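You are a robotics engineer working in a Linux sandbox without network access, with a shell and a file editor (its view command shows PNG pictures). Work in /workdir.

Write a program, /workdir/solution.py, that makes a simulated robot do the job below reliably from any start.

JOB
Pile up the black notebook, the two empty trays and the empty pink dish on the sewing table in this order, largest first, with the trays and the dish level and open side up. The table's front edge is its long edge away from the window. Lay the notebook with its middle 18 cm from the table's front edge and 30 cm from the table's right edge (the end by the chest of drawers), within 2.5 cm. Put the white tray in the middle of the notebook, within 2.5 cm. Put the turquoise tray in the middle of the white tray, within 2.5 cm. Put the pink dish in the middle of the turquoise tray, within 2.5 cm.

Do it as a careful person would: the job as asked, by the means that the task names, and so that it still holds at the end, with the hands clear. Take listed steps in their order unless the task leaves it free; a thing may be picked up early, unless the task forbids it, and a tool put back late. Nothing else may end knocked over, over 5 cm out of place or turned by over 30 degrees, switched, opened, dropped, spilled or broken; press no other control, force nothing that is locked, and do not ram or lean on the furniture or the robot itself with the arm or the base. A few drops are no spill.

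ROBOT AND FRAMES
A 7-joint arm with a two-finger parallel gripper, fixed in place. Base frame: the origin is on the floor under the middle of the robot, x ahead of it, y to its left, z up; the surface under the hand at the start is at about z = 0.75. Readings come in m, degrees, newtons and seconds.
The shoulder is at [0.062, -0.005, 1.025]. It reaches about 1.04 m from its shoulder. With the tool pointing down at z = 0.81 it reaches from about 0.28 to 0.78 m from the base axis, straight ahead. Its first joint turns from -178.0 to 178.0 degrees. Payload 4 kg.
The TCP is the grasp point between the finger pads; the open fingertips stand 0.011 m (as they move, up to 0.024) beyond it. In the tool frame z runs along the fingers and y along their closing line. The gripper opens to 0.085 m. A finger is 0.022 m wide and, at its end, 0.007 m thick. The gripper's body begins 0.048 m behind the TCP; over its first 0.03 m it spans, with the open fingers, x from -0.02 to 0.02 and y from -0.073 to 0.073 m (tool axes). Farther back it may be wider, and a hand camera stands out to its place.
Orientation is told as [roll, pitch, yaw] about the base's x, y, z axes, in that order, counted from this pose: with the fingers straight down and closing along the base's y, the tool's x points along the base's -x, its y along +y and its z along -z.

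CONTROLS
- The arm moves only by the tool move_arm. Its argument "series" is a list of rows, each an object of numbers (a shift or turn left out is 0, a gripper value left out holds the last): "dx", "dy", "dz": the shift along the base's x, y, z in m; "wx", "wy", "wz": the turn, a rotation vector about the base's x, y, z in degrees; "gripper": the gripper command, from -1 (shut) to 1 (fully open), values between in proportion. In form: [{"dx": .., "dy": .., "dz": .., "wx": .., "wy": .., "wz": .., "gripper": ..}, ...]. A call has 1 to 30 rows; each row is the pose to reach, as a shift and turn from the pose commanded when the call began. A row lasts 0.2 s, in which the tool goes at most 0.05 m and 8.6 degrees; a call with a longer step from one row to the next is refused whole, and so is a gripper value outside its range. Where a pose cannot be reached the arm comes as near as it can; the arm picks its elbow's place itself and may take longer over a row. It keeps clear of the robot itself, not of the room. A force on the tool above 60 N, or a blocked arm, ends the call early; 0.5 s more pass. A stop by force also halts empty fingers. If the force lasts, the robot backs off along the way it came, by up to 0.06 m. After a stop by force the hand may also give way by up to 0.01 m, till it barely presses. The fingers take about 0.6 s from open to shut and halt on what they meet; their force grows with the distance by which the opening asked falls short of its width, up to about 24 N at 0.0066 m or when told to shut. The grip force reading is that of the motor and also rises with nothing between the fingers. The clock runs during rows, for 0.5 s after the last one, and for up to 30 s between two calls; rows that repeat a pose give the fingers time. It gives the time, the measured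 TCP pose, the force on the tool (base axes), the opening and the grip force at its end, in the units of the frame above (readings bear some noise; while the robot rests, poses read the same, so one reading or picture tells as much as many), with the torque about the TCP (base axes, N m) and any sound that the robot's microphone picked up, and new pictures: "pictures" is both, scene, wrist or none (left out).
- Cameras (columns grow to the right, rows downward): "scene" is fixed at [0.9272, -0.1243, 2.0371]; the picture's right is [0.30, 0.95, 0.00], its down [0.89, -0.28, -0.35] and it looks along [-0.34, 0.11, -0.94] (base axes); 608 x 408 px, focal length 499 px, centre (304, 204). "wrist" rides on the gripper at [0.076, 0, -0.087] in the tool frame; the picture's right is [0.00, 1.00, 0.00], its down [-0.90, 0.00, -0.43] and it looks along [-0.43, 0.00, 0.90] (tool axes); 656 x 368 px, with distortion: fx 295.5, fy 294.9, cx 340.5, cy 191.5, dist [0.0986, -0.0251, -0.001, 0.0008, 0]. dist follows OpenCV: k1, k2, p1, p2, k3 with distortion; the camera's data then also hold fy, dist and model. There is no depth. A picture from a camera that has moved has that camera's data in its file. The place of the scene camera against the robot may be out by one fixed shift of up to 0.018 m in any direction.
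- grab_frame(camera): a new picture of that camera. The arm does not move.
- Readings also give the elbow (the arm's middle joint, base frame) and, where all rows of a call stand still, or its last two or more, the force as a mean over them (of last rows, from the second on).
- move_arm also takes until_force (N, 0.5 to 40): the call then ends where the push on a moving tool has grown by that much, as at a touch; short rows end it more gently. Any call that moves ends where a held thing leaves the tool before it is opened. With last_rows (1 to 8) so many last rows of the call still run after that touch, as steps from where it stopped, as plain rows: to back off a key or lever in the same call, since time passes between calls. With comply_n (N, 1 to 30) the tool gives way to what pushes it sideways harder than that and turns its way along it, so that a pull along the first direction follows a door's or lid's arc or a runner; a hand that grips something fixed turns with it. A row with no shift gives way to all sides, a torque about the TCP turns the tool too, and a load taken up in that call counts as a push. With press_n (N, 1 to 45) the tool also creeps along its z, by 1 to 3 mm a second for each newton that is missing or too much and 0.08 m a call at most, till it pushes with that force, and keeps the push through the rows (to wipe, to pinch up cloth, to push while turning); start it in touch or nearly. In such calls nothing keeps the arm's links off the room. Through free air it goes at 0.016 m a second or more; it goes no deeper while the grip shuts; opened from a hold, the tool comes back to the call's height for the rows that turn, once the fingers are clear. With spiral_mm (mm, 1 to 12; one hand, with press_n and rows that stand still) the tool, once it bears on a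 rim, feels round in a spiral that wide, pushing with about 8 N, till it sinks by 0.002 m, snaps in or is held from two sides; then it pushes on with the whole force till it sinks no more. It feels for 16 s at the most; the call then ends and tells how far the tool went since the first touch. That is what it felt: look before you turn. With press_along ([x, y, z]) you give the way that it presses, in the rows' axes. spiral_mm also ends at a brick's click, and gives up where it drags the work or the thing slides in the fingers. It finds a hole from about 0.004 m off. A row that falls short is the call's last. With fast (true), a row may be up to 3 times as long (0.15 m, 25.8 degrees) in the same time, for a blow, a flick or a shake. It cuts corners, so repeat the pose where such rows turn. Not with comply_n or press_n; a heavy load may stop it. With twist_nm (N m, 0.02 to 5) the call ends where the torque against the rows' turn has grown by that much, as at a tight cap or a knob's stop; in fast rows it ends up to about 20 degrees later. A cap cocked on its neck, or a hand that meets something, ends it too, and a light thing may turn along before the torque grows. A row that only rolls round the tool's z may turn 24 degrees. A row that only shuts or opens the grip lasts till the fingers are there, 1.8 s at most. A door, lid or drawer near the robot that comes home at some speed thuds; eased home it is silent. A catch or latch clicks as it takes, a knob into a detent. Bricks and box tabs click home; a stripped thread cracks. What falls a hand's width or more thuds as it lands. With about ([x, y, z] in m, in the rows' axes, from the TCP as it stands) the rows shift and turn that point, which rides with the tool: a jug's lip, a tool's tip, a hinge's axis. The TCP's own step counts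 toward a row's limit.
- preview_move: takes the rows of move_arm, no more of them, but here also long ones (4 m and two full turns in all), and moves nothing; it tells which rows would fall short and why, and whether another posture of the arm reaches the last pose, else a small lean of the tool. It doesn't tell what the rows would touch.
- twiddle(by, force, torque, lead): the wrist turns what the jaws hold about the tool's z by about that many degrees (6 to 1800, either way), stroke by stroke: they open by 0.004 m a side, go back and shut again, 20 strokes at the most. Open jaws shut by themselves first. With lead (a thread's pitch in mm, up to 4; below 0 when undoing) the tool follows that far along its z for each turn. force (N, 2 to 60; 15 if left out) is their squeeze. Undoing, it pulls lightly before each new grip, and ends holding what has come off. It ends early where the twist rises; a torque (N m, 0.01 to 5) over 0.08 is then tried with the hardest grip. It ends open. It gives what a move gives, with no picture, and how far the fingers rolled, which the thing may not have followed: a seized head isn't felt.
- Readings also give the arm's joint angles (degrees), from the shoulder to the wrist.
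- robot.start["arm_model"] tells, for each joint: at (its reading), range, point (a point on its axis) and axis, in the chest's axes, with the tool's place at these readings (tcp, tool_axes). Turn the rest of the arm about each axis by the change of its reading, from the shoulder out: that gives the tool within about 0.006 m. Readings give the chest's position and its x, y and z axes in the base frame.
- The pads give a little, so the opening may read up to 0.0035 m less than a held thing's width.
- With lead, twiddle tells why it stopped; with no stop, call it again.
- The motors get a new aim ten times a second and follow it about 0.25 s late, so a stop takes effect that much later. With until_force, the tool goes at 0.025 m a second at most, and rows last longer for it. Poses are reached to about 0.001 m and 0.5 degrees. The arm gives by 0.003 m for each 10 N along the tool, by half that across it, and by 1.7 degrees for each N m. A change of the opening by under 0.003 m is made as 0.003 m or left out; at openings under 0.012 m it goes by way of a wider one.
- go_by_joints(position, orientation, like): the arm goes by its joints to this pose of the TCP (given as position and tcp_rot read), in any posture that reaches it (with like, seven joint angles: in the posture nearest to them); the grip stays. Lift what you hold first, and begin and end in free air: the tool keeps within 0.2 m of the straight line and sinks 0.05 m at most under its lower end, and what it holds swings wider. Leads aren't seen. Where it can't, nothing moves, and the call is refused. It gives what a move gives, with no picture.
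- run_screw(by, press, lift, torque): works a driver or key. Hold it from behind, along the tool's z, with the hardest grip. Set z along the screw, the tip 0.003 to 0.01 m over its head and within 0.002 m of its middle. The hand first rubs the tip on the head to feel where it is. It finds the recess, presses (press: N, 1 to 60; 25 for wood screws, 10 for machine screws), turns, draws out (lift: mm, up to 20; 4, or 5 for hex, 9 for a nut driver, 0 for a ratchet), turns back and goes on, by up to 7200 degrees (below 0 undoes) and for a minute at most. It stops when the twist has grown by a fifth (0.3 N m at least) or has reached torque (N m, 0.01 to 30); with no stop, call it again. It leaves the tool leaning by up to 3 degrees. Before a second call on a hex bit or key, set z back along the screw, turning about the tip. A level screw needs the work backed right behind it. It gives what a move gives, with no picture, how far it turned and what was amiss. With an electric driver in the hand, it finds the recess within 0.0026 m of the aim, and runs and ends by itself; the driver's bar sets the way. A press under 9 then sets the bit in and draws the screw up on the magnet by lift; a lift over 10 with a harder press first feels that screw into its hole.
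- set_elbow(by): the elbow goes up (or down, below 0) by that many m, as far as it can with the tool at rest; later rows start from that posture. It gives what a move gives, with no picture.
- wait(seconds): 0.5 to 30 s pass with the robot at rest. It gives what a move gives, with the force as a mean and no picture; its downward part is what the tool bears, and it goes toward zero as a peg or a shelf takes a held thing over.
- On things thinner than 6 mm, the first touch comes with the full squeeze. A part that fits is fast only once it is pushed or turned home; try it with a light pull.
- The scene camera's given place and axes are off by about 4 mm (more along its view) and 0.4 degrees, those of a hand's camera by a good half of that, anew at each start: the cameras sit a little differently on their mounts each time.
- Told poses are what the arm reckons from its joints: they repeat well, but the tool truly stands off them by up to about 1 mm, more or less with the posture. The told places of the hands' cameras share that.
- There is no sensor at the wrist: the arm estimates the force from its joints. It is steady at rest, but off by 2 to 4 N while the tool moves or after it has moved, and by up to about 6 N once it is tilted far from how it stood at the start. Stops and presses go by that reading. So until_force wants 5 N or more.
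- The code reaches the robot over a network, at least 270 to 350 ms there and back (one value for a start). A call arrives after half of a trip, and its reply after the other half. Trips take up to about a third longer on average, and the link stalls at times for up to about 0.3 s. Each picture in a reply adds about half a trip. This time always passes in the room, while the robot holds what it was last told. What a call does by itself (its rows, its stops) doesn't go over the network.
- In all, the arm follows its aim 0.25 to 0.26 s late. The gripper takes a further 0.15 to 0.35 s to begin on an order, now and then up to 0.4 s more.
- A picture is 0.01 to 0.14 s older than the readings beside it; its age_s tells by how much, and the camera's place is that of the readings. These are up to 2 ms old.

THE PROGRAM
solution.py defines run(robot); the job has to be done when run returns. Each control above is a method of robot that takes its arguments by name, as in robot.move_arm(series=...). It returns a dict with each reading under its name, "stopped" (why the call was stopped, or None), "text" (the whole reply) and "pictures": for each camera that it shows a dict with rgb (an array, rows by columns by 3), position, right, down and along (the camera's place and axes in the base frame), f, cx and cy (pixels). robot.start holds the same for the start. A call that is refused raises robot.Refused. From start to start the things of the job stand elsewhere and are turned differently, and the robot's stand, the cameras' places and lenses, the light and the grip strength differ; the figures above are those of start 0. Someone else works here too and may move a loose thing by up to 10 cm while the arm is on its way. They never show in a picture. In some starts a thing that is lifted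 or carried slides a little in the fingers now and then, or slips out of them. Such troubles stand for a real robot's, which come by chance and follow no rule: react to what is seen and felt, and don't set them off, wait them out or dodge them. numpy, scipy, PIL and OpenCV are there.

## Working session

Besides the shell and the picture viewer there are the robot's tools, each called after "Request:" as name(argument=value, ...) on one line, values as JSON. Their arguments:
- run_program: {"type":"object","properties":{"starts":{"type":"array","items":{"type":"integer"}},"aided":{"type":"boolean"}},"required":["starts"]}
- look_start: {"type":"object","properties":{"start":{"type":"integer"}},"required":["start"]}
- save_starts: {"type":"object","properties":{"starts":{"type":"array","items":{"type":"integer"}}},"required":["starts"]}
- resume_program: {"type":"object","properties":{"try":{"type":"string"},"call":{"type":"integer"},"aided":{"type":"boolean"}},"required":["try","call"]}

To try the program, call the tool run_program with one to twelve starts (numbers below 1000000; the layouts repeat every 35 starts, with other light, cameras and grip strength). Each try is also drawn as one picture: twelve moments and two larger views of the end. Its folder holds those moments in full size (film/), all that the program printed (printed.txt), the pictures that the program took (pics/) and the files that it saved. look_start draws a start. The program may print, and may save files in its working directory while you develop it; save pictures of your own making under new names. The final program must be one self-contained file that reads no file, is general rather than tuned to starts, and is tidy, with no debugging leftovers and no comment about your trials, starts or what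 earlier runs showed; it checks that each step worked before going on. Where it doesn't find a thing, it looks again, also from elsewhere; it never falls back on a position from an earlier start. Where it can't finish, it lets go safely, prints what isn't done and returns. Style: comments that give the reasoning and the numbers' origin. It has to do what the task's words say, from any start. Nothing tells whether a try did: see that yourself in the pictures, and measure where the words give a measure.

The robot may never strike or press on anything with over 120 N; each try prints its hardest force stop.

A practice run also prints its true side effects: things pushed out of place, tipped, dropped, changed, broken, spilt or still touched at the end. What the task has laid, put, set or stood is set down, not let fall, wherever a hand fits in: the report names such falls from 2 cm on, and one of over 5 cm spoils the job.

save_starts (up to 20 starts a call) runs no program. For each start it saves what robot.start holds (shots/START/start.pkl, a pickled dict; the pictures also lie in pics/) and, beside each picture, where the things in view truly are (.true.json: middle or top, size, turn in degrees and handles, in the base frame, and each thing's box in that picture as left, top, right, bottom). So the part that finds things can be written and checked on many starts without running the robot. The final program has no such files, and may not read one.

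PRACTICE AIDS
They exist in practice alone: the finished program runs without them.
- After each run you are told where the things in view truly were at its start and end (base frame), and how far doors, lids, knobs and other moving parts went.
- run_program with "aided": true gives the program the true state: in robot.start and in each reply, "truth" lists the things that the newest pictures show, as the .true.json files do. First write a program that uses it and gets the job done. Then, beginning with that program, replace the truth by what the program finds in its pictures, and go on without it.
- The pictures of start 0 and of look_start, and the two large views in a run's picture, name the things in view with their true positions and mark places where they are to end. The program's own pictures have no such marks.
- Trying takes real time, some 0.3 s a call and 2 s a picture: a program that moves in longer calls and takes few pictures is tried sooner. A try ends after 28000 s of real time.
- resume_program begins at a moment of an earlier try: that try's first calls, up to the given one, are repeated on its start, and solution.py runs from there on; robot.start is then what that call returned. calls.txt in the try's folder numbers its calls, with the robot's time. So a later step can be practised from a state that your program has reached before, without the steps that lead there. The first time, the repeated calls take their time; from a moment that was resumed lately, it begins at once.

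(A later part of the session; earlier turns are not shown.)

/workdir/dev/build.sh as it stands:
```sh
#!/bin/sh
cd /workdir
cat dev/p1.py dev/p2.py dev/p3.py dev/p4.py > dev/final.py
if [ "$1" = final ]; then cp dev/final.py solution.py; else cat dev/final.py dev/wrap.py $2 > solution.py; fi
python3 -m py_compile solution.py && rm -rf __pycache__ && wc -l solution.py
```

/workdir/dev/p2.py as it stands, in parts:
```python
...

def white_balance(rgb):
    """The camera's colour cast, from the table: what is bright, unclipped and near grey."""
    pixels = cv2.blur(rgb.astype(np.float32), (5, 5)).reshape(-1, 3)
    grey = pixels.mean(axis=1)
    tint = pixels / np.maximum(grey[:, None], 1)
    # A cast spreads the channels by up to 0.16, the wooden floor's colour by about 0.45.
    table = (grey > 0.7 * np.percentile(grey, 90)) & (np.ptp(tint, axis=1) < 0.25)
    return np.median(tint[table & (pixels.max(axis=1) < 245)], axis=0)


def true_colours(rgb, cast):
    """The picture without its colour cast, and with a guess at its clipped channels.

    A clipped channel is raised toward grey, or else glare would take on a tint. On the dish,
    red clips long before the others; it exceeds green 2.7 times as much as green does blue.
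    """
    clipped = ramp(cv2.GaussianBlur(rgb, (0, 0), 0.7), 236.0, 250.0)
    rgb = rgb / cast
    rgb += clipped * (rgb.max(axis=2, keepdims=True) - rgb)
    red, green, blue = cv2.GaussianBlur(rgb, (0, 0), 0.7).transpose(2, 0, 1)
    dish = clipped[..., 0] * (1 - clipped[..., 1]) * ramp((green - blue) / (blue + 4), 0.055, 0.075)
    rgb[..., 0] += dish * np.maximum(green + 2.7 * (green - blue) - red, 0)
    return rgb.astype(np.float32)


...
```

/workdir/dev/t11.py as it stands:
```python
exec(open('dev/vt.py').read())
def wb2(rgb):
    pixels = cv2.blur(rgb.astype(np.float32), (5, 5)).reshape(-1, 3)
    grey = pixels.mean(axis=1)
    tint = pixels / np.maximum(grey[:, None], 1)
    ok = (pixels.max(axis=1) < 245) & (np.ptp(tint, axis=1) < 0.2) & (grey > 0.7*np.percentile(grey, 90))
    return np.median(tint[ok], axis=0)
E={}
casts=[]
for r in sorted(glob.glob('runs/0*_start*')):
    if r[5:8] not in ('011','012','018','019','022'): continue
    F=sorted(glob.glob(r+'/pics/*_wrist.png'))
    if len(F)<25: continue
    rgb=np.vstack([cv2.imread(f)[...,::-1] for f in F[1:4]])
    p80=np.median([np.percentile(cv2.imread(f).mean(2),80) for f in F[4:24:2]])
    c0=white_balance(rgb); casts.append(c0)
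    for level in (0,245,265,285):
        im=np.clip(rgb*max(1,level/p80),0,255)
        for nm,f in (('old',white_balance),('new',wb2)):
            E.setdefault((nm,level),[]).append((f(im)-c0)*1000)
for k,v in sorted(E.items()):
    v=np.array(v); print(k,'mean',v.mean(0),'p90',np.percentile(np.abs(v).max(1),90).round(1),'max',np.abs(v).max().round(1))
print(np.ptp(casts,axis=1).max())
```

```bash
cd /workdir && python3 - <<'EOF'
s=open('dev/t11.py').read()
s=s.replace("def wb2(rgb):","def wb2(rgb,lim=9,fr=0.7):").replace("< 0.2)","< lim)").replace("0.7*np","fr*np")
s=s.replace("(('old',white_balance),('new',wb2))","(('cur',white_balance),('none.7',wb2),('none.75',lambda i:wb2(i,9,0.75)),('0.35',lambda i:wb2(i,0.35)))").replace("(0,245,265,285)","(0,265,285)")
s+='''
for n in (30,5055,5124,25,5057,5104):
    print(n, wb2(cv2.imread(f'shots/{n}/pics/000_wrist.png')[...,::-1])*100)
'''
open('dev/t11.py','w').write(s)
EOF
python3 dev/t11.py
```

```text
('0.35', 0) mean [ 0. -0. -0.] p90 0.1 max 0.2
('0.35', 265) mean [-1.3  2.2 -0.8] p90 6.1 max 10.4
('0.35', 285) mean [-2.1  4.6 -2.5] p90 9.4 max 43.4
('cur', 0) mean [0. 0. 0.] p90 0.0 max 0.0
('cur', 265) mean [-1.5  2.3 -0.7] p90 6.6 max 11.4
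('cur', 285) mean [-3.4  4.7 -1.5] p90 9.7 max 14.6
('none.7', 0) mean [ 0.1 -0.1 -0.1] p90 0.1 max 0.3
('none.7', 265) mean [-0.9  2.2 -1. ] p90 5.7 max 9.8
('none.7', 285) mean [ 0.9  4.4 -3.8] p90 8.0 max 43.4
('none.75', 0) mean [ 0.1 -0.1 -0. ] p90 0.1 max 0.7
('none.75', 265) mean [-0.9  1.6 -0.5] p90 5.2 max 8.9
('none.75', 285) mean [-2.5  3.9 -1.4] p90 9.3 max 14.3
0.15622973
30 [ 88.7 101.8 109.4]
5055 [ 98.9  99.9 101.3]
5124 [ 96.2  98.4 105.4]
25 [108.2  99.6  92.1]
5057 [ 99.5  99.1 101.3]
5104 [106.5  97.8  95.7]
```

```bash
cd /workdir && python3 - <<'EOF'
P = "dev/p2.py"
s = open(P).read()
a = s.index("def white_balance"); b = s.index("def true_colours")
s = s[:a] + '''def white_balance(rgb):
    """The camera's colour cast, from the table: it is nearly twice as bright as the floor."""
    pixels = cv2.blur(rgb.astype(np.float32), (5, 5)).reshape(-1, 3)
    grey = pixels.mean(axis=1)
    table = (grey > 0.75 * np.percentile(grey, 90)) & (pixels.max(axis=1) < 245)  # unclipped
    return np.median(pixels[table] / grey[table, None], axis=0)


''' + s[b:]
open(P, "w").write(s)
EOF
dev/build.sh dev
```

```text
1289 solution.py
```

Request:
run_program(starts=[30,25,5057,5073,5131,5013,5120,5067,5066,5033], aided=true)

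```text
start 30: the program ran to its end; ended at 164 s after 95 calls; force stops 0; side effects: none; picture: runs/032_start30/film.png
truly, at the start (base frame, m): notebook middle [0.432, 0.211, 0.756], turned -90.0 degrees; clip tray middle [0.832, 0.009, 0.759], turned -90.0 degrees; bobbin tray middle [0.72, -0.129, 0.758], turned -90.0 degrees; clip tray top [0.832, 0.009, 0.753], turned -90.0 degrees; button dish middle [0.354, -0.173, 0.762], turned -90.0 degrees; tailor's chalk middle [0.581, 0.18, 0.753], turned -90.0 degrees; power switch middle [0.7, 0.266, 0.796], turned to 24.0 degrees (shut 0.0, open 24.0); sewing machine middle [0.707, 0.487, 0.92], turned -90.0 degrees
truly, at the end (base frame, m): notebook middle [0.463, 0.041, 0.756], turned -90.0 degrees; clip tray middle [0.464, 0.033, 0.772], turned 1.0 degrees; bobbin tray middle [0.463, 0.039, 0.775], turned 1.0 degrees; clip tray top [0.464, 0.033, 0.766], turned 1.0 degrees; button dish middle [0.462, 0.04, 0.795], turned -179.0 degrees; tailor's chalk middle [0.581, 0.18, 0.753], turned -90.0 degrees
truly, parts that move: power switch turns from 0 (shut) to 24 (open) degrees: 24 at the start, 24 to 24 on the way, 24 at the end; stitch dial turns from 0 (shut) to 120 (open) degrees: 0 at the start, 0 to 0 on the way, 0 at the end; bobbin winder switch slides from 0 (shut) to 7 (open) mm: 0 at the start, 0 to 0 on the way, 0 at the end; handwheel turns from 0 (shut) to 360 (open) degrees: 0 at the start, 0 to 0 on the way, 0 at the end; stitch length dial turns from 0 (shut) to 120 (open) degrees: 60 at the start, 60 to 60 on the way, 60 at the end; accessory drawer slides from 0 (shut) to 56 (open) mm: 0 at the start, 0 to 0 on the way, 0 at the end
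The pile is done.

start 25: the program ran to its end; ended at 162 s after 103 calls; force stops 0; side effects: none; picture: runs/032_start25/film.png
truly, at the start (base frame, m): notebook middle [0.428, 0.207, 0.756], turned -90.0 degrees; front of the sewing table top [0.355, 0.5, 0.75], turned -90.0 degrees; clip tray middle [0.788, -0.093, 0.759], turned -90.0 degrees; bobbin tray middle [0.657, -0.223, 0.758], turned -90.0 degrees; clip tray top [0.788, -0.093, 0.753], turned -90.0 degrees; button dish middle [0.468, -0.249, 0.762], turned -90.0 degrees
truly, at the end (base frame, m): notebook middle [0.415, -0.06, 0.756], turned -90.0 degrees; front of the sewing table top [0.355, 0.5, 0.75], turned -90.0 degrees; clip tray middle [0.416, -0.069, 0.772], turned 1.0 degrees; bobbin tray middle [0.415, -0.063, 0.775], turned 1.0 degrees; clip tray top [0.416, -0.069, 0.766], turned 1.0 degrees; button dish middle [0.415, -0.061, 0.795], turned -179.0 degrees; tailor's chalk middle [0.531, 0.08, 0.753], turned -90.0 degrees; handwheel middle [0.7, 0.157, 0.984], turned to 0.0 degrees (shut 0.0, open 360.0); stitch length dial middle [0.615, 0.239, 0.9], turned to 60.0 degrees (shut 0.0, open 120.0); power switch middle [0.65, 0.166, 0.796], turned to 24.0 degrees (shut 0.0, open 24.0); stitch dial middle [0.633, 0.239, 0.984], turned to 0.0 degrees (shut 0.0, open 120.0); bobbin winder switch middle [0.681, 0.219, 1.047], slid to 0.0 (shut 0.0, open 0.007); bobbin winder spindle middle [0.692, 0.218, 1.05], turned to 0.0 degrees (shut 0.0, open 360.0)
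truly, parts that move: handwheel turns from 0 (shut) to 360 (open) degrees: 0 at the start, 0 to 0 on the way, 0 at the end; bobbin winder switch slides from 0 (shut) to 7 (open) mm: 0 at the start, 0 to 0 on the way, 0 at the end; bobbin winder spindle turns from 0 (shut) to 360 (open) degrees: 0 at the start, 0 to 0 on the way, 0 at the end; stitch dial turns from 0 (shut) to 120 (open) degrees: 0 at the start, 0 to 0 on the way, 0 at the end; stitch length dial turns from 0 (shut) to 120 (open) degrees: 60 at the start, 60 to 60 on the way, 60 at the end; speed slider slides from 0 (shut) to 42 (open) mm: 0 at the start, 0 to 0 on the way, 0 at the end; power switch turns from 0 (shut) to 24 (open) degrees: 24 at the start, 24 to 24 on the way, 24 at the end; accessory drawer slides from 0 (shut) to 56 (open) mm: 0 at the start, 0 to 0 on the way, 0 at the end
The pile is done.

start 5057: the program ran to its end; ended at 164 s after 104 calls; force stops 0; side effects: none; picture: runs/032_start5057/film.png
truly, at the start (base frame, m): notebook middle [0.47, 0.21, 0.756], turned -90.0 degrees; front of the sewing table top [0.455, 0.55, 0.75], turned -90.0 degrees; clip tray middle [0.726, 0.008, 0.759], turned -90.0 degrees; bobbin tray middle [0.747, -0.226, 0.758], turned -90.0 degrees; clip tray top [0.726, 0.008, 0.753], turned -90.0 degrees; button dish middle [0.383, -0.246, 0.762], turned -90.0 degrees
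truly, at the end (base frame, m): notebook middle [0.515, -0.011, 0.756], turned -89.0 degrees; front of the sewing table top [0.455, 0.55, 0.75], turned -90.0 degrees; clip tray middle [0.516, -0.019, 0.772], turned 1.0 degrees; bobbin tray middle [0.516, -0.013, 0.775], turned 2.0 degrees; clip tray top [0.516, -0.019, 0.766], turned 1.0 degrees; button dish middle [0.517, -0.012, 0.795], turned -179.0 degrees; tailor's chalk middle [0.631, 0.13, 0.753], turned -90.0 degrees; power switch middle [0.75, 0.216, 0.796], turned to 24.0 degrees (shut 0.0, open 24.0); stitch length dial middle [0.715, 0.289, 0.9], turned to 60.0 degrees (shut 0.0, open 120.0)
truly, parts that move: stitch length dial turns from 0 (shut) to 120 (open) degrees: 60 at the start, 60 to 60 on the way, 60 at the end; stitch dial turns from 0 (shut) to 120 (open) degrees: 0 at the start, 0 to 0 on the way, 0 at the end; power switch turns from 0 (shut) to 24 (open) degrees: 24 at the start, 24 to 24 on the way, 24 at the end; accessory drawer slides from 0 (shut) to 56 (open) mm: 0 at the start, 0 to 0 on the way, 0 at the end
The pile is done.

start 5073: the program ran to its end; ended at 162 s after 95 calls; force stops 0; side effects: none; picture: runs/032_start5073/film.png
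truly, at the start (base frame, m): notebook middle [0.454, 0.448, 0.756], turned -90.0 degrees; front of the sewing table top [0.405, 0.6, 0.75], turned -90.0 degrees; clip tray middle [0.656, 0.077, 0.759], turned -90.0 degrees; bobbin tray middle [0.692, -0.106, 0.758], turned -90.0 degrees; clip tray top [0.656, 0.077, 0.753], turned -90.0 degrees; button dish middle [0.426, -0.136, 0.762], turned -90.0 degrees; tailor's chalk middle [0.581, 0.18, 0.753], turned -90.0 degrees; power switch middle [0.7, 0.266, 0.796], turned to 24.0 degrees (shut 0.0, open 24.0); sewing machine middle [0.707, 0.487, 0.92], turned -90.0 degrees; accessory drawer middle [0.636, 0.583, 0.778], slid to 0.0 (shut 0.0, open 0.056)
truly, at the end (base frame, m): notebook middle [0.461, 0.04, 0.756], turned -90.0 degrees; front of the sewing table top [0.405, 0.6, 0.75], turned -90.0 degrees; clip tray middle [0.461, 0.03, 0.772], turned 0.0 degrees; bobbin tray middle [0.462, 0.037, 0.775], turned 0.0 degrees; clip tray top [0.461, 0.03, 0.766], turned 0.0 degrees; button dish middle [0.463, 0.038, 0.795], turned -180.0 degrees; tailor's chalk middle [0.581, 0.18, 0.753], turned -90.0 degrees
truly, parts that move: power switch turns from 0 (shut) to 24 (open) degrees: 24 at the start, 24 to 24 on the way, 24 at the end; accessory drawer slides from 0 (shut) to 56 (open) mm: 0 at the start, 0 to 0 on the way, 0 at the end; stitch dial turns from 0 (shut) to 120 (open) degrees: 0 at the start, 0 to 0 on the way, 0 at the end; bobbin winder switch slides from 0 (shut) to 7 (open) mm: 0 at the start, 0 to 0 on the way, 0 at the end; handwheel turns from 0 (shut) to 360 (open) degrees: 0 at the start, 0 to 0 on the way, 0 at the end; stitch length dial turns from 0 (shut) to 120 (open) degrees: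 60 at the start, 60 to 60 on the way, 60 at the end; bobbin cover catch slides from 0 (shut) to 4 (open) mm: -0 at the start, -0 to -0 on the way, -0 at the end; bobbin cover turns from 0 (shut) to 150 (open) degrees: -0 at the start, -0 to -0 on the way, -0 at the end
The pile is done.

start 5131: the program ran to its end; ended at 171 s after 103 calls; force stops 0; side effects: none; picture: runs/032_start5131/film.png
truly, at the start (base frame, m): notebook middle [0.427, 0.316, 0.756], turned -90.0 degrees; front of the sewing table top [0.405, 0.5, 0.75], turned -90.0 degrees; clip tray middle [0.83, -0.176, 0.759], turned -90.0 degrees; bobbin tray middle [0.628, -0.223, 0.758], turned -90.0 degrees; clip tray top [0.83, -0.176, 0.753], turned -90.0 degrees; button dish middle [0.493, -0.281, 0.762], turned -90.0 degrees; stitch dial middle [0.683, 0.239, 0.984], turned to 0.0 degrees (shut 0.0, open 120.0); handwheel middle [0.75, 0.157, 0.984], turned to 0.0 degrees (shut 0.0, open 360.0); stitch length dial middle [0.665, 0.239, 0.9], turned to 60.0 degrees (shut 0.0, open 120.0); bobbin winder switch middle [0.731, 0.219, 1.047], slid to 0.0 (shut 0.0, open 0.007); bobbin winder spindle middle [0.742, 0.218, 1.05], turned to 0.0 degrees (shut 0.0, open 360.0); tailor's chalk middle [0.581, 0.08, 0.753], turned -90.0 degrees; power switch middle [0.7, 0.166, 0.796], turned to 24.0 degrees (shut 0.0, open 24.0); spool of thread middle [0.768, 0.288, 1.066], turned -90.0 degrees; sewing machine middle [0.707, 0.387, 0.92], turned -90.0 degrees
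truly, at the end (base frame, m): notebook middle [0.464, -0.061, 0.756], turned -90.0 degrees; front of the sewing table top [0.405, 0.5, 0.75], turned -90.0 degrees; clip tray middle [0.464, -0.058, 0.772], turned 1.0 degrees; bobbin tray middle [0.465, -0.062, 0.775], turned 0.0 degrees; clip tray top [0.464, -0.058, 0.766], turned 1.0 degrees; button dish middle [0.465, -0.061, 0.795], turned 180.0 degrees; tailor's chalk middle [0.581, 0.08, 0.753], turned -90.0 degrees; handwheel middle [0.75, 0.157, 0.984], turned to 0.0 degrees (shut 0.0, open 360.0); power switch middle [0.7, 0.166, 0.796], turned to 24.0 degrees (shut 0.0, open 24.0); stitch length dial middle [0.665, 0.239, 0.9], turned to 60.0 degrees (shut 0.0, open 120.0); stitch dial middle [0.683, 0.239, 0.984], turned to 0.0 degrees (shut 0.0, open 120.0); bobbin winder switch middle [0.731, 0.219, 1.047], slid to 0.0 (shut 0.0, open 0.007); bobbin winder spindle middle [0.742, 0.218, 1.05], turned to 0.0 degrees (shut 0.0, open 360.0)
truly, parts that move: stitch dial turns from 0 (shut) to 120 (open) degrees: 0 at the start, 0 to 0 on the way, 0 at the end; handwheel turns from 0 (shut) to 360 (open) degrees: 0 at the start, 0 to 0 on the way, 0 at the end; stitch length dial turns from 0 (shut) to 120 (open) degrees: 60 at the start, 60 to 60 on the way, 60 at the end; bobbin winder switch slides from 0 (shut) to 7 (open) mm: 0 at the start, 0 to 0 on the way, 0 at the end; bobbin winder spindle turns from 0 (shut) to 360 (open) degrees: 0 at the start, 0 to 0 on the way, 0 at the end; power switch turns from 0 (shut) to 24 (open) degrees: 24 at the start, 24 to 24 on the way, 24 at the end; speed slider slides from 0 (shut) to 42 (open) mm: 0 at the start, 0 to 0 on the way, 0 at the end; accessory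 drawer slides from 0 (shut) to 56 (open) mm: 0 at the start, 0 to 0 on the way, 0 at the end
The pile is done.

start 5013: the program ran to its end; ended at 181 s after 108 calls; force stops 0; side effects: none; picture: runs/032_start5013/film.png
truly, at the start (base frame, m): notebook middle [0.441, 0.483, 0.756], turned -90.0 degrees; front of the sewing table top [0.405, 0.55, 0.75], turned -90.0 degrees; clip tray middle [0.782, -0.187, 0.759], turned -90.0 degrees; bobbin tray middle [0.663, -0.248, 0.758], turned -90.0 degrees; clip tray top [0.782, -0.187, 0.753], turned -90.0 degrees; button dish middle [0.529, -0.246, 0.762], turned -90.0 degrees; tailor's chalk middle [0.581, 0.13, 0.753], turned -90.0 degrees; stitch length dial middle [0.665, 0.289, 0.9], turned to 60.0 degrees (shut 0.0, open 120.0); stitch dial middle [0.683, 0.289, 0.984], turned to 0.0 degrees (shut 0.0, open 120.0); handwheel middle [0.75, 0.207, 0.984], turned to 0.0 degrees (shut 0.0, open 360.0); power switch middle [0.7, 0.216, 0.796], turned to 24.0 degrees (shut 0.0, open 24.0); bobbin winder switch middle [0.731, 0.269, 1.047], slid to 0.0 (shut 0.0, open 0.007); bobbin winder spindle middle [0.742, 0.268, 1.05], turned to 0.0 degrees (shut 0.0, open 360.0); sewing machine middle [0.707, 0.437, 0.92], turned -90.0 degrees; spool of thread middle [0.768, 0.338, 1.066], turned -90.0 degrees; accessory drawer middle [0.636, 0.533, 0.778], slid to 0.0 (shut 0.0, open 0.056)
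truly, at the end (base frame, m): notebook middle [0.461, -0.008, 0.756], turned -90.0 degrees; front of the sewing table top [0.405, 0.55, 0.75], turned -90.0 degrees; clip tray middle [0.461, -0.002, 0.772], turned 180.0 degrees; bobbin tray middle [0.461, -0.009, 0.775], turned 0.0 degrees; clip tray top [0.461, -0.002, 0.766], turned 180.0 degrees; button dish middle [0.46, -0.008, 0.795], turned 180.0 degrees; tailor's chalk middle [0.581, 0.13, 0.753], turned -90.0 degrees; handwheel middle [0.75, 0.207, 0.984], turned to 0.0 degrees (shut 0.0, open 360.0); stitch length dial middle [0.665, 0.289, 0.9], turned to 60.0 degrees (shut 0.0, open 120.0); stitch dial middle [0.683, 0.289, 0.984], turned to 0.0 degrees (shut 0.0, open 120.0); bobbin winder switch middle [0.731, 0.269, 1.047], slid to 0.0 (shut 0.0, open 0.007); bobbin winder spindle middle [0.742, 0.268, 1.05], turned to 0.0 degrees (shut 0.0, open 360.0)
truly, parts that move: stitch length dial turns from 0 (shut) to 120 (open) degrees: 60 at the start, 60 to 60 on the way, 60 at the end; stitch dial turns from 0 (shut) to 120 (open) degrees: 0 at the start, 0 to 0 on the way, 0 at the end; handwheel turns from 0 (shut) to 360 (open) degrees: 0 at the start, 0 to 0 on the way, 0 at the end; power switch turns from 0 (shut) to 24 (open) degrees: 24 at the start, 24 to 24 on the way, 24 at the end; bobbin winder switch slides from 0 (shut) to 7 (open) mm: 0 at the start, 0 to 0 on the way, 0 at the end; bobbin winder spindle turns from 0 (shut) to 360 (open) degrees: 0 at the start, 0 to 0 on the way, 0 at the end; accessory drawer slides from 0 (shut) to 56 (open) mm: 0 at the start, 0 to 0 on the way, 0 at the end
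The white tray slipped out of the fingers.
The pile is done.

start 5120: the program ran to its end; ended at 155 s after 95 calls; force stops 0; side effects: none; picture: runs/032_start5120/film.png
truly, at the start (base frame, m): notebook middle [0.492, 0.335, 0.756], turned -90.0 degrees; front of the sewing table top [0.405, 0.55, 0.75], turned -90.0 degrees; clip tray middle [0.796, -0.044, 0.759], turned -90.0 degrees; bobbin tray middle [0.665, -0.198, 0.758], turned -90.0 degrees; clip tray top [0.796, -0.044, 0.753], turned -90.0 degrees; button dish middle [0.486, -0.259, 0.762], turned -90.0 degrees; tailor's chalk middle [0.581, 0.13, 0.753], turned -90.0 degrees; stitch dial middle [0.683, 0.289, 0.984], turned to 0.0 degrees (shut 0.0, open 120.0); handwheel middle [0.75, 0.207, 0.984], turned to 0.0 degrees (shut 0.0, open 360.0); stitch length dial middle [0.665, 0.289, 0.9], turned to 60.0 degrees (shut 0.0, open 120.0); bobbin winder switch middle [0.731, 0.269, 1.047], slid to 0.0 (shut 0.0, open 0.007); bobbin winder spindle middle [0.742, 0.268, 1.05], turned to 0.0 degrees (shut 0.0, open 360.0); power switch middle [0.7, 0.216, 0.796], turned to 24.0 degrees (shut 0.0, open 24.0); spool of thread middle [0.768, 0.338, 1.066], turned -90.0 degrees; sewing machine middle [0.707, 0.437, 0.92], turned -90.0 degrees
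truly, at the end (base frame, m): notebook middle [0.463, -0.011, 0.756], turned -90.0 degrees; front of the sewing table top [0.405, 0.55, 0.75], turned -90.0 degrees; clip tray middle [0.464, -0.019, 0.772], turned 0.0 degrees; bobbin tray middle [0.464, -0.013, 0.775], turned 0.0 degrees; clip tray top [0.464, -0.019, 0.766], turned 0.0 degrees; button dish middle [0.463, -0.013, 0.795], turned -180.0 degrees; tailor's chalk middle [0.581, 0.13, 0.753], turned -90.0 degrees; handwheel middle [0.75, 0.207, 0.984], turned to 0.0 degrees (shut 0.0, open 360.0); stitch length dial middle [0.665, 0.289, 0.9], turned to 60.0 degrees (shut 0.0, open 120.0); power switch middle [0.7, 0.216, 0.796], turned to 24.0 degrees (shut 0.0, open 24.0); stitch dial middle [0.683, 0.289, 0.984], turned to 0.0 degrees (shut 0.0, open 120.0); bobbin winder switch middle [0.731, 0.269, 1.047], slid to 0.0 (shut 0.0, open 0.007); bobbin winder spindle middle [0.742, 0.268, 1.05], turned to 0.0 degrees (shut 0.0, open 360.0)
truly, parts that move: stitch dial turns from 0 (shut) to 120 (open) degrees: 0 at the start, 0 to 0 on the way, 0 at the end; handwheel turns from 0 (shut) to 360 (open) degrees: 0 at the start, 0 to 0 on the way, 0 at the end; stitch length dial turns from 0 (shut) to 120 (open) degrees: 60 at the start, 60 to 60 on the way, 60 at the end; bobbin winder switch slides from 0 (shut) to 7 (open) mm: 0 at the start, 0 to 0 on the way, 0 at the end; bobbin winder spindle turns from 0 (shut) to 360 (open) degrees: 0 at the start, 0 to 0 on the way, 0 at the end; power switch turns from 0 (shut) to 24 (open) degrees: 24 at the start, 24 to 24 on the way, 24 at the end; accessory drawer slides from 0 (shut) to 56 (open) mm: 0 at the start, 0 to 0 on the way, 0 at the end
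The pile is done.

start 5067: the program ran to its end; ended at 150 s after 97 calls; force stops 0; side effects: none; picture: runs/032_start5067/film.png
truly, at the start (base frame, m): notebook middle [0.394, 0.371, 0.756], turned -90.0 degrees; front of the sewing table top [0.355, 0.55, 0.75], turned -90.0 degrees; clip tray middle [0.619, -0.01, 0.759], turned -90.0 degrees; bobbin tray middle [0.635, -0.228, 0.758], turned -90.0 degrees; clip tray top [0.619, -0.01, 0.753], turned -90.0 degrees; button dish middle [0.305, -0.208, 0.762], turned -90.0 degrees
truly, at the end (base frame, m): notebook middle [0.413, -0.01, 0.756], turned -90.0 degrees; front of the sewing table top [0.355, 0.55, 0.75], turned -90.0 degrees; clip tray middle [0.414, -0.013, 0.772], turned 0.0 degrees; bobbin tray middle [0.414, -0.009, 0.775], turned 1.0 degrees; clip tray top [0.414, -0.013, 0.766], turned 0.0 degrees; button dish middle [0.415, -0.007, 0.795], turned -179.0 degrees; tailor's chalk middle [0.531, 0.13, 0.753], turned -90.0 degrees; stitch length dial middle [0.615, 0.289, 0.9], turned to 60.0 degrees (shut 0.0, open 120.0); power switch middle [0.65, 0.216, 0.796], turned to 24.0 degrees (shut 0.0, open 24.0)
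truly, parts that move: stitch length dial turns from 0 (shut) to 120 (open) degrees: 60 at the start, 60 to 60 on the way, 60 at the end; power switch turns from 0 (shut) to 24 (open) degrees: 24 at the start, 24 to 24 on the way, 24 at the end; stitch dial turns from 0 (shut) to 120 (open) degrees: 0 at the start, 0 to 0 on the way, 0 at the end; bobbin winder switch slides from 0 (shut) to 7 (open) mm: 0 at the start, 0 to 0 on the way, 0 at the end; bobbin winder spindle turns from 0 (shut) to 360 (open) degrees: 0 at the start, 0 to 0 on the way, 0 at the end; handwheel turns from 0 (shut) to 360 (open) degrees: 0 at the start, 0 to 0 on the way, 0 at the end; accessory drawer slides from 0 (shut) to 56 (open) mm: 0 at the start, 0 to 0 on the way, 0 at the end; bobbin cover catch slides from 0 (shut) to 4 (open) mm: -0 at the start, -0 to -0 on the way, -0 at the end
The pile is done.

start 5066: the program ran to its end; ended at 178 s after 108 calls; force stops 0; side effects: none; picture: runs/032_start5066/film.png
truly, at the start (base frame, m): notebook middle [0.53, 0.406, 0.756], turned -90.0 degrees; front of the sewing table top [0.455, 0.6, 0.75], turned -90.0 degrees; clip tray middle [0.82, -0.115, 0.759], turned -90.0 degrees; bobbin tray middle [0.692, -0.142, 0.758], turned -90.0 degrees; clip tray top [0.82, -0.115, 0.753], turned -90.0 degrees; button dish middle [0.533, -0.175, 0.762], turned -90.0 degrees
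truly, at the end (base frame, m): notebook middle [0.512, 0.039, 0.756], turned -90.0 degrees; front of the sewing table top [0.455, 0.6, 0.75], turned -90.0 degrees; clip tray middle [0.512, 0.03, 0.772], turned 0.0 degrees; bobbin tray middle [0.512, 0.037, 0.775], turned 0.0 degrees; clip tray top [0.512, 0.03, 0.766], turned 0.0 degrees; button dish middle [0.513, 0.039, 0.795], turned 180.0 degrees; tailor's chalk middle [0.631, 0.18, 0.753], turned -90.0 degrees; stitch length dial middle [0.715, 0.339, 0.9], turned to 60.0 degrees (shut 0.0, open 120.0)
truly, parts that move: stitch length dial turns from 0 (shut) to 120 (open) degrees: 60 at the start, 60 to 60 on the way, 60 at the end; stitch dial turns from 0 (shut) to 120 (open) degrees: 0 at the start, 0 to 0 on the way, 0 at the end; handwheel turns from 0 (shut) to 360 (open) degrees: 0 at the start, 0 to 0 on the way, 0 at the end; power switch turns from 0 (shut) to 24 (open) degrees: 24 at the start, 24 to 24 on the way, 24 at the end; accessory drawer slides from 0 (shut) to 56 (open) mm: 0 at the start, 0 to 0 on the way, 0 at the end
The pink dish slipped out of the fingers.
The pile is done.

start 5033: the program ran to its end; ended at 151 s after 95 calls; force stops 0; side effects: none; picture: runs/032_start5033/film.png
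truly, at the start (base frame, m): notebook middle [0.434, 0.374, 0.756], turned -90.0 degrees; front of the sewing table top [0.405, 0.5, 0.75], turned -90.0 degrees; clip tray middle [0.666, 0.027, 0.759], turned -90.0 degrees; bobbin tray middle [0.704, -0.201, 0.758], turned -90.0 degrees; clip tray top [0.666, 0.027, 0.753], turned -90.0 degrees; button dish middle [0.401, -0.247, 0.762], turned -90.0 degrees
truly, at the end (base frame, m): notebook middle [0.463, -0.06, 0.756], turned -90.0 degrees; front of the sewing table top [0.405, 0.5, 0.75], turned -90.0 degrees; clip tray middle [0.464, -0.068, 0.772], turned 0.0 degrees; bobbin tray middle [0.464, -0.064, 0.775], turned 0.0 degrees; clip tray top [0.464, -0.068, 0.766], turned 0.0 degrees; button dish middle [0.464, -0.064, 0.795], turned -180.0 degrees; tailor's chalk middle [0.581, 0.08, 0.753], turned -90.0 degrees; handwheel middle [0.75, 0.157, 0.984], turned to 0.0 degrees (shut 0.0, open 360.0); stitch length dial middle [0.665, 0.239, 0.9], turned to 60.0 degrees (shut 0.0, open 120.0); stitch dial middle [0.683, 0.239, 0.984], turned to 0.0 degrees (shut 0.0, open 120.0); bobbin winder switch middle [0.731, 0.219, 1.047], slid to 0.0 (shut 0.0, open 0.007); bobbin winder spindle middle [0.742, 0.218, 1.05], turned to 0.0 degrees (shut 0.0, open 360.0)
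truly, parts that move: handwheel turns from 0 (shut) to 360 (open) degrees: 0 at the start, 0 to 0 on the way, 0 at the end; bobbin winder switch slides from 0 (shut) to 7 (open) mm: 0 at the start, 0 to 0 on the way, 0 at the end; stitch dial turns from 0 (shut) to 120 (open) degrees: 0 at the start, 0 to 0 on the way, 0 at the end; bobbin winder spindle turns from 0 (shut) to 360 (open) degrees: 0 at the start, 0 to 0 on the way, 0 at the end; stitch length dial turns from 0 (shut) to 120 (open) degrees: 60 at the start, 60 to 60 on the way, 60 at the end; speed slider slides from 0 (shut) to 42 (open) mm: 0 at the start, 0 to 0 on the way, 0 at the end; power switch turns from 0 (shut) to 24 (open) degrees: 24 at the start, 24 to 24 on the way, 24 at the end; accessory drawer slides from 0 (shut) to 56 (open) mm: 0 at the start, 0 to 0 on the way, 0 at the end
The pile is done.
```

```bash
cd /workdir && python3 dev/dg.py 025 | grep -v -E "^ +[0-9]+ +\*?no \[" | cut -c1-150 | head -60
```

```text
(no output)
```

```bash
cd /workdir && cat dev/build.sh && dev/build.sh final && wc -l solution.py && awk 'length>100' solution.py && python3 -m pyflakes solution.py; python3 -c "import ast;ast.parse(open('solution.py').read())"; sed -n 1,330p solution.py
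```

```text
#!/bin/sh
cd /workdir
cat dev/p1.py dev/p2.py dev/p3.py dev/p4.py > dev/final.py
if [ "$1" = final ]; then cp dev/final.py solution.py; else cat dev/final.py dev/wrap.py $2 > solution.py; fi
python3 -m py_compile solution.py && rm -rf __pycache__ && wc -l solution.py
1218 solution.py
1218 solution.py
"""Pile up the notebook, the white tray, the turquoise tray and the pink dish.

All four are wider than the gripper opens. So the notebook is slid over the table under
two pressing fingertips, and the trays and the dish are carried by a pinch on one wall.
The turquoise tray is nested in the white one, and the dish is set across it.

Everything is located with the wrist camera, by fitting each thing's outline. The main
loop looks at the pile and mends its lowest wrong layer, so a thing that has been moved
or has slipped is dealt with like one that has not been fetched yet.

Units: metres, degrees, newtons; positions are in the base frame unless said otherwise.
"""
from collections import namedtuple
from contextlib import suppress
from itertools import chain

import cv2
import numpy as np
from scipy.spatial.transform import Rotation

# ------------------------------------------------------------------------------ the job

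# The measured outer sizes of the things; "corner" is their corners' radius seen from above.
Thing = namedtuple("Thing", "name length width height corner")
NOTEBOOK = Thing("notebook", 0.210, 0.151, 0.013, 0.007)
WHITE = Thing("white tray", 0.170, 0.110, 0.018, 0.012)
TURQUOISE = Thing("turquoise tray", 0.160, 0.090, 0.016, 0.012)
PINK = Thing("pink dish", 0.140, 0.100, 0.024, 0.012)
CHALK = Thing("chalk", 0.046, 0.046, 0.007, 0.023)  # a disc that covers the triangle
PILE = (NOTEBOOK, WHITE, TURQUOISE, PINK)
WALL, FLOOR = 0.003, 0.004  # thickness of the trays' walls and floors

TABLE_Z = 0.75
GOAL = (0.18, 0.30)  # the notebook's middle, from the front edge and from the right edge
ALLOWED = 0.016  # off centre: the job's 2.5 cm, less a margin for errors of measurement

# The sewing machine is fixed to the table; the box round it, in the table's frame.
MACHINE = np.array([[0.33, 0.50, 0.0], [0.53, 0.98, 0.34]])


class Unfinished(Exception):
    """The job can't go on."""


def layers_under(thing):
    return PILE[:PILE.index(thing)]


def layers_over(thing):
    return PILE[PILE.index(thing) + 1:]


# ----------------------------------------------------------------------------- geometry

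UP = np.array([0.0, 0.0, 1.0])
FLAT = np.array([1.0, 1.0, 0.0])
TOOL_DOWN = np.diag([-1.0, 1.0, -1.0])  # the tool's axes at orientation [0, 0, 0]


def turn(vector):
    return Rotation.from_rotvec(vector, degrees=True).as_matrix()


def unit(vector):
    return vector / np.linalg.norm(vector, axis=-1, keepdims=True)


def bearing(vector):
    return float(np.degrees(np.arctan2(vector[1], vector[0])))


def lean_of(axis):
    """The rotation vector that tips the vertical onto this axis."""
    normal = np.cross(UP, axis)
    sine = np.linalg.norm(normal)
    return normal * np.degrees(np.arctan2(sine, axis[2])) / max(sine, 1e-9)


class Pose(namedtuple("Pose", "pos rot")):
    """A frame. A thing's has its origin under its middle, x along it and z up."""

    def __matmul__(self, other):
        return Pose(self.pos + self.rot @ other.pos, self.rot @ other.rot)

    def inverse(self):
        return Pose(-self.rot.T @ self.pos, self.rot.T)

    def apply(self, points):
        return np.asarray(points) @ self.rot.T + self.pos

    def shifted(self, by):
        return Pose(self.pos + by, self.rot)

    def at_height(self, z):
        return Pose(self.pos * FLAT + UP * z, self.rot)

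    @property
    def yaw(self):
        return bearing(self.rot[:, 0])

    @property
    def tilt(self):
        return float(np.linalg.norm(lean_of(self.rot[:, 2])))


def level_pose(point, z, yaw):
    return Pose(np.array([point[0], point[1], z]), turn(UP * yaw))


def apart(a, b):
    """Distance of two points as seen from above."""
    return float(np.hypot(a[0] - b[0], a[1] - b[1]))


def outline(thing, spacing=0.004):
    """Points round a thing's underside and their outward normals, in its own frame."""
    core = np.array([thing.length / 2 - thing.corner, thing.width / 2 - thing.corner, 0])
    hubs = core * np.array([[1, 1, 0], [-1, 1, 0], [-1, -1, 0], [1, -1, 0]])
    points, normals = [], []
    for side in range(4):
        start, end = hubs[side], hubs[(side + 1) % 4]
        arc = np.linspace(0, 90, max(1, round(1.57 * thing.corner / spacing)), endpoint=False)
        run = np.linspace(0, 1, max(1, round(apart(start, end) / spacing)), endpoint=False)
        for angle, part in [(a, 0) for a in arc] + [(90, p) for p in run]:
            angle = np.radians(90 * side + angle)
            normals.append([np.cos(angle), np.sin(angle), 0])
            points.append(start + (end - start) * part)
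    return np.array(points) + thing.corner * np.array(normals), np.array(normals)


def body(thing, pose):
    """Points round a thing's foot and round its top edge."""
    ring = outline(thing, 0.008)[0]
    return pose.apply(np.vstack([ring, ring + UP * thing.height]))


def distance_to(thing, pose, points):
    """Distance of points from a thing's outline as seen from above; below 0 inside."""
    local = (np.asarray(points)[..., :2] - pose.pos[:2]) @ turn(UP * pose.yaw)[:2, :2]
    over = np.abs(local) - [thing.length / 2 - thing.corner, thing.width / 2 - thing.corner]
    return (np.linalg.norm(np.maximum(over, 0), axis=-1)
            + np.minimum(over.max(axis=-1), 0) - thing.corner)


def fingertip(opening):
    """How far the fingertips stand beyond the TCP; measured by touching the table."""
    return float(np.interp(opening, [0.015, 0.03, 0.06, 0.085], [0.0241, 0.0234, 0.019, 0.011]))


# ------------------------------------------------------------------------------- vision


def ramp(value, zero, one):
    return np.clip((value - zero) / (one - zero), 0, 1)


def sample(image, pixels):
    """The image at an array (rows, columns, 2) of pixel positions; 0 outside of it."""
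    return cv2.remap(image, pixels.astype(np.float32), None, cv2.INTER_LINEAR)


def white_balance(rgb):
    """The camera's colour cast, from the table: it is nearly twice as bright as the floor."""
    pixels = cv2.blur(rgb.astype(np.float32), (5, 5)).reshape(-1, 3)
    grey = pixels.mean(axis=1)
    table = (grey > 0.75 * np.percentile(grey, 90)) & (pixels.max(axis=1) < 245)  # unclipped
    return np.median(pixels[table] / grey[table, None], axis=0)


def true_colours(rgb, cast):
    """The picture without its colour cast, and with a guess at its clipped channels.

    A clipped channel is raised toward grey, or else glare would take on a tint. On the dish,
    red clips long before the others; it exceeds green 2.7 times as much as green does blue.
    """
    clipped = ramp(cv2.GaussianBlur(rgb, (0, 0), 0.7), 236.0, 250.0)
    rgb = rgb / cast
    rgb += clipped * (rgb.max(axis=2, keepdims=True) - rgb)
    red, green, blue = cv2.GaussianBlur(rgb, (0, 0), 0.7).transpose(2, 0, 1)
    dish = clipped[..., 0] * (1 - clipped[..., 1]) * ramp((green - blue) / (blue + 4), 0.055, 0.075)
    rgb[..., 0] += dish * np.maximum(green + 2.7 * (green - blue) - red, 0)
    return rgb.astype(np.float32)


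class View:
    """A wrist picture without distortion and colour cast, its pixels sorted by thing."""

    def __init__(self, picture, tool, opening, cast, camera_error):
        self.tool = tool
        self.origin = np.array(picture["position"], float) + tool.rot @ camera_error
        self.axes = np.array([picture["right"], picture["down"], picture["along"]], float)
        self.focal = np.array([picture["f"], picture.get("fy", picture["f"])])
        self.centre = np.array([picture["cx"], picture["cy"]])
        lens = np.array([[self.focal[0], 0, self.centre[0]],
                         [0, self.focal[1], self.centre[1]], [0, 0, 1]])
        dist = np.array(picture.get("dist", np.zeros(5)), float)
        raw = cv2.undistort(picture["rgb"].astype(np.float32), lens, dist)
        self.rgb = cv2.GaussianBlur(true_colours(raw, cast), (0, 0), 0.7)
        inside = cv2.undistort(np.ones(raw.shape[:2], np.float32), lens, dist) > 0.99
        self.glare = (cv2.GaussianBlur(raw.mean(axis=2), (0, 0), 0.7) > 250).astype(np.float32)

        # Log ratios of the channels change little with light and shade. Against the
        # table (0, 0), red/green and green/blue are about: white tray (0.03, 0.05),
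        # turquoise tray (-0.19, 0.01), dish (0.24, 0.10), chalk (-0.14, -0.19), wooden
        # floor (0.19, 0.25). The ramps lie between those.
        logs = np.log(cv2.GaussianBlur(self.rgb, (0, 0), 0.8) + 4)
        rg, gb = logs[..., 0] - logs[..., 1], logs[..., 1] - logs[..., 2]
        grey = self.rgb.mean(axis=2)
        neutral = ramp(np.abs(rg), 0.13, 0.08) * ramp(np.abs(gb), 0.17, 0.12)
        # Exposure is automatic, so brightness counts relative to the table's, which is
        # among the brightest neutral pixels even where the notebook fills the picture.
        # The notebook has about 0.35 of it, a tray's shaded wall 0.4 to 0.7.
        usual, brightest = np.percentile(grey[inside & (neutral > 0.5)], [80, 98])
        light = grey / float(max(usual, 0.85 * brightest))
        lit = ramp(light, 0.2, 0.3)
        self.table = neutral * ramp(light, 0.55, 0.65)
        self.member = {
            NOTEBOOK: neutral * ramp(light, 0.85, 0.25),
            WHITE: (neutral * ramp(0.5 * rg + gb, 0.015, 0.045) * ramp(rg, -0.05, -0.02)
                    * ramp(light, 0.45, 0.55)),
            TURQUOISE: lit * ramp(rg, -0.06, -0.12) * ramp(gb, -0.10, -0.06),
            PINK: (lit * ramp(rg, 0.10, 0.16) * ramp(rg, 0.55, 0.45)
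                   * ramp(gb - 0.7 * rg, 0.02, -0.02)),
            CHALK: lit * ramp(rg, -0.04, -0.08) * ramp(gb, -0.08, -0.13),
        }
        # Overexposed, the white rim (up to 9 pixels wide) loses its tint. It is then known by
        # the tint next to it or, in the pile, by being a thin bright line.
        block = np.ones((13, 13))
        line = ramp(cv2.morphologyEx(light, cv2.MORPH_TOPHAT, block), 0.2, 0.3)
        self.near_white = np.maximum(cv2.dilate(cv2.medianBlur(self.member[WHITE], 3), block),
                                     line * neutral * ramp(light, 0.75, 0.85))

        # The fingers are whatever is dark and colourless in the place where they belong.
        dark = (light < 0.55) & (self.member[TURQUOISE] + self.member[PINK] < 0.5) | (light < 0.3)
        fingers = cv2.morphologyEx(self.finger_zone(opening) * dark, cv2.MORPH_CLOSE,
                                   np.ones((7, 7)))
        self.valid = cv2.erode((inside & (fingers == 0)).astype(np.float32), np.ones((5, 5)),
                               borderValue=0)

    def project(self, points):
        local = (points - self.origin) @ self.axes.T
        return self.centre + self.focal * local[..., :2] / np.maximum(local[..., 2:], 0.005)

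    def hull(self, points):
        """A mask of the pixels that a convex body with these points covers."""
        mask = np.zeros(self.rgb.shape[:2], np.uint8)
        ahead = points[(points - self.origin) @ self.axes[2] > 0.005]
        if len(ahead) > 2:
            cv2.fillConvexPoly(mask, cv2.convexHull(self.project(ahead).astype(np.int32)), 1)
        return mask

    def hide(self, points):
        """Leave out a known body, so that what lies behind it doesn't count as missing."""
        self.valid = self.valid * (1 - self.hull(points))

    def finger_zone(self, opening):
        """A generous mask of the fingers and their links, from cross-sections along them."""
        half, tip = opening / 2, fingertip(opening)
        sections = [(0.012, half - 0.002, half + 0.012, tip),  # |x|, y from, y to, z
                    (0.013, half - 0.002, half + 0.018, tip - 0.016),
                    (0.014, half - 0.003, half + 0.022, tip - 0.038),
                    (0.018, half - 0.012, half + 0.028, tip - 0.040),
                    (0.020, 0.0, 0.075, -0.055)]
        return np.max([self.hull(self.tool.apply([(sign * x, side * y, z) for x, y0, y1, z in pair
                                                  for sign in (1, -1) for y in (y0, y1)]))
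                       for side in (1, -1) for pair in zip(sections, sections[1:])], axis=0)

    def from_above(self, image, grid, z):
        """The image as a map of the plane at height z; grid holds the cells' x and y."""
        return sample(image, self.project(np.dstack([grid, np.full(grid.shape[:2], z)])))


def cells(x_range, y_range, size):
    return np.dstack(np.meshgrid(np.arange(*x_range, size), np.arange(*y_range, size),
                                 indexing="ij"))


def fit_line(points):
    """Slope and offset of the line v = a * u + b that most points (u, v) lie on, or None."""
    if len(points) < 60:
        return None
    u, v = np.array(points).T
    pairs = np.random.default_rng(0).integers(len(u), size=(200, 2))
    pairs = pairs[np.abs(u[pairs[:, 0]] - u[pairs[:, 1]]) > 0.08]
    lines = [np.polyfit(u[pair], v[pair], 1) for pair in pairs]
    near = max((np.abs(np.polyval(line, u) - v) < 0.004 for line in lines), key=np.sum, default=[])
    return np.polyfit(u[near], v[near], 1) if np.sum(near) >= 60 else None


def find_table(views):
    """The table's frame, or None: origin at the front right corner, x toward the window.

    The robot faces the front edge, so the right end is toward -y. The edges are where
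    the bright top begins along the rows and the columns of a map of the table's plane.
    """
    size = 0.002
    grid = cells((0.05, 1.0), (-0.8, 0.8), size)
    front, right = [], []
    for view in views:
        valid = view.from_above(view.valid, grid, TABLE_Z) > 0.99
        top = valid & (view.from_above(view.table, grid, TABLE_Z) > 0.5)
        top = cv2.morphologyEx(top.astype(np.uint8), cv2.MORPH_OPEN, np.ones((5, 5)))
        count, labels, stats, _ = cv2.connectedComponentsWithStats(top)
        if count < 2:
            continue
        top = labels == 1 + np.argmax(stats[1:, cv2.CC_STAT_AREA])
        for j, i in enumerate(top.argmax(axis=0)):
            if i >= 5 and valid[i - 5:i, j].all():
                front.append((grid[i, j, 1], grid[i, j, 0] - size / 2))
        for i, j in enumerate(top.argmax(axis=1)):
            if j >= 5 and valid[i, j - 5:j].all():
                right.append((grid[i, j, 0], grid[i, j, 1] - size / 2))
    front, right = fit_line(front), fit_line(right)
    if front is None or right is None or abs(front[0] + right[0]) > 0.05:  # 3 degrees off square
        return None
    corner = np.linalg.solve([[1, -front[0]], [-right[0], 1]], [front[1], right[1]])
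    return level_pose(corner, TABLE_Z, bearing([1, -front[0]]))


def search(view, thing, table, z):
    """A rough level pose of the thing at height z anywhere over the table, or None.

    A band inside the outline must have the thing's colour and a band outside must not.
    Bands, because the white tray's floor loses its tint where it is overexposed.
    """
    size = 0.004
    x, y = table.pos[:2]
    grid = cells((x - 0.06, x + 0.85), (y - 0.06, y + 1.1), size)
    top = z + thing.height
    known = view.from_above(view.valid, grid, top)
python3.13: No module named pyflakes
```

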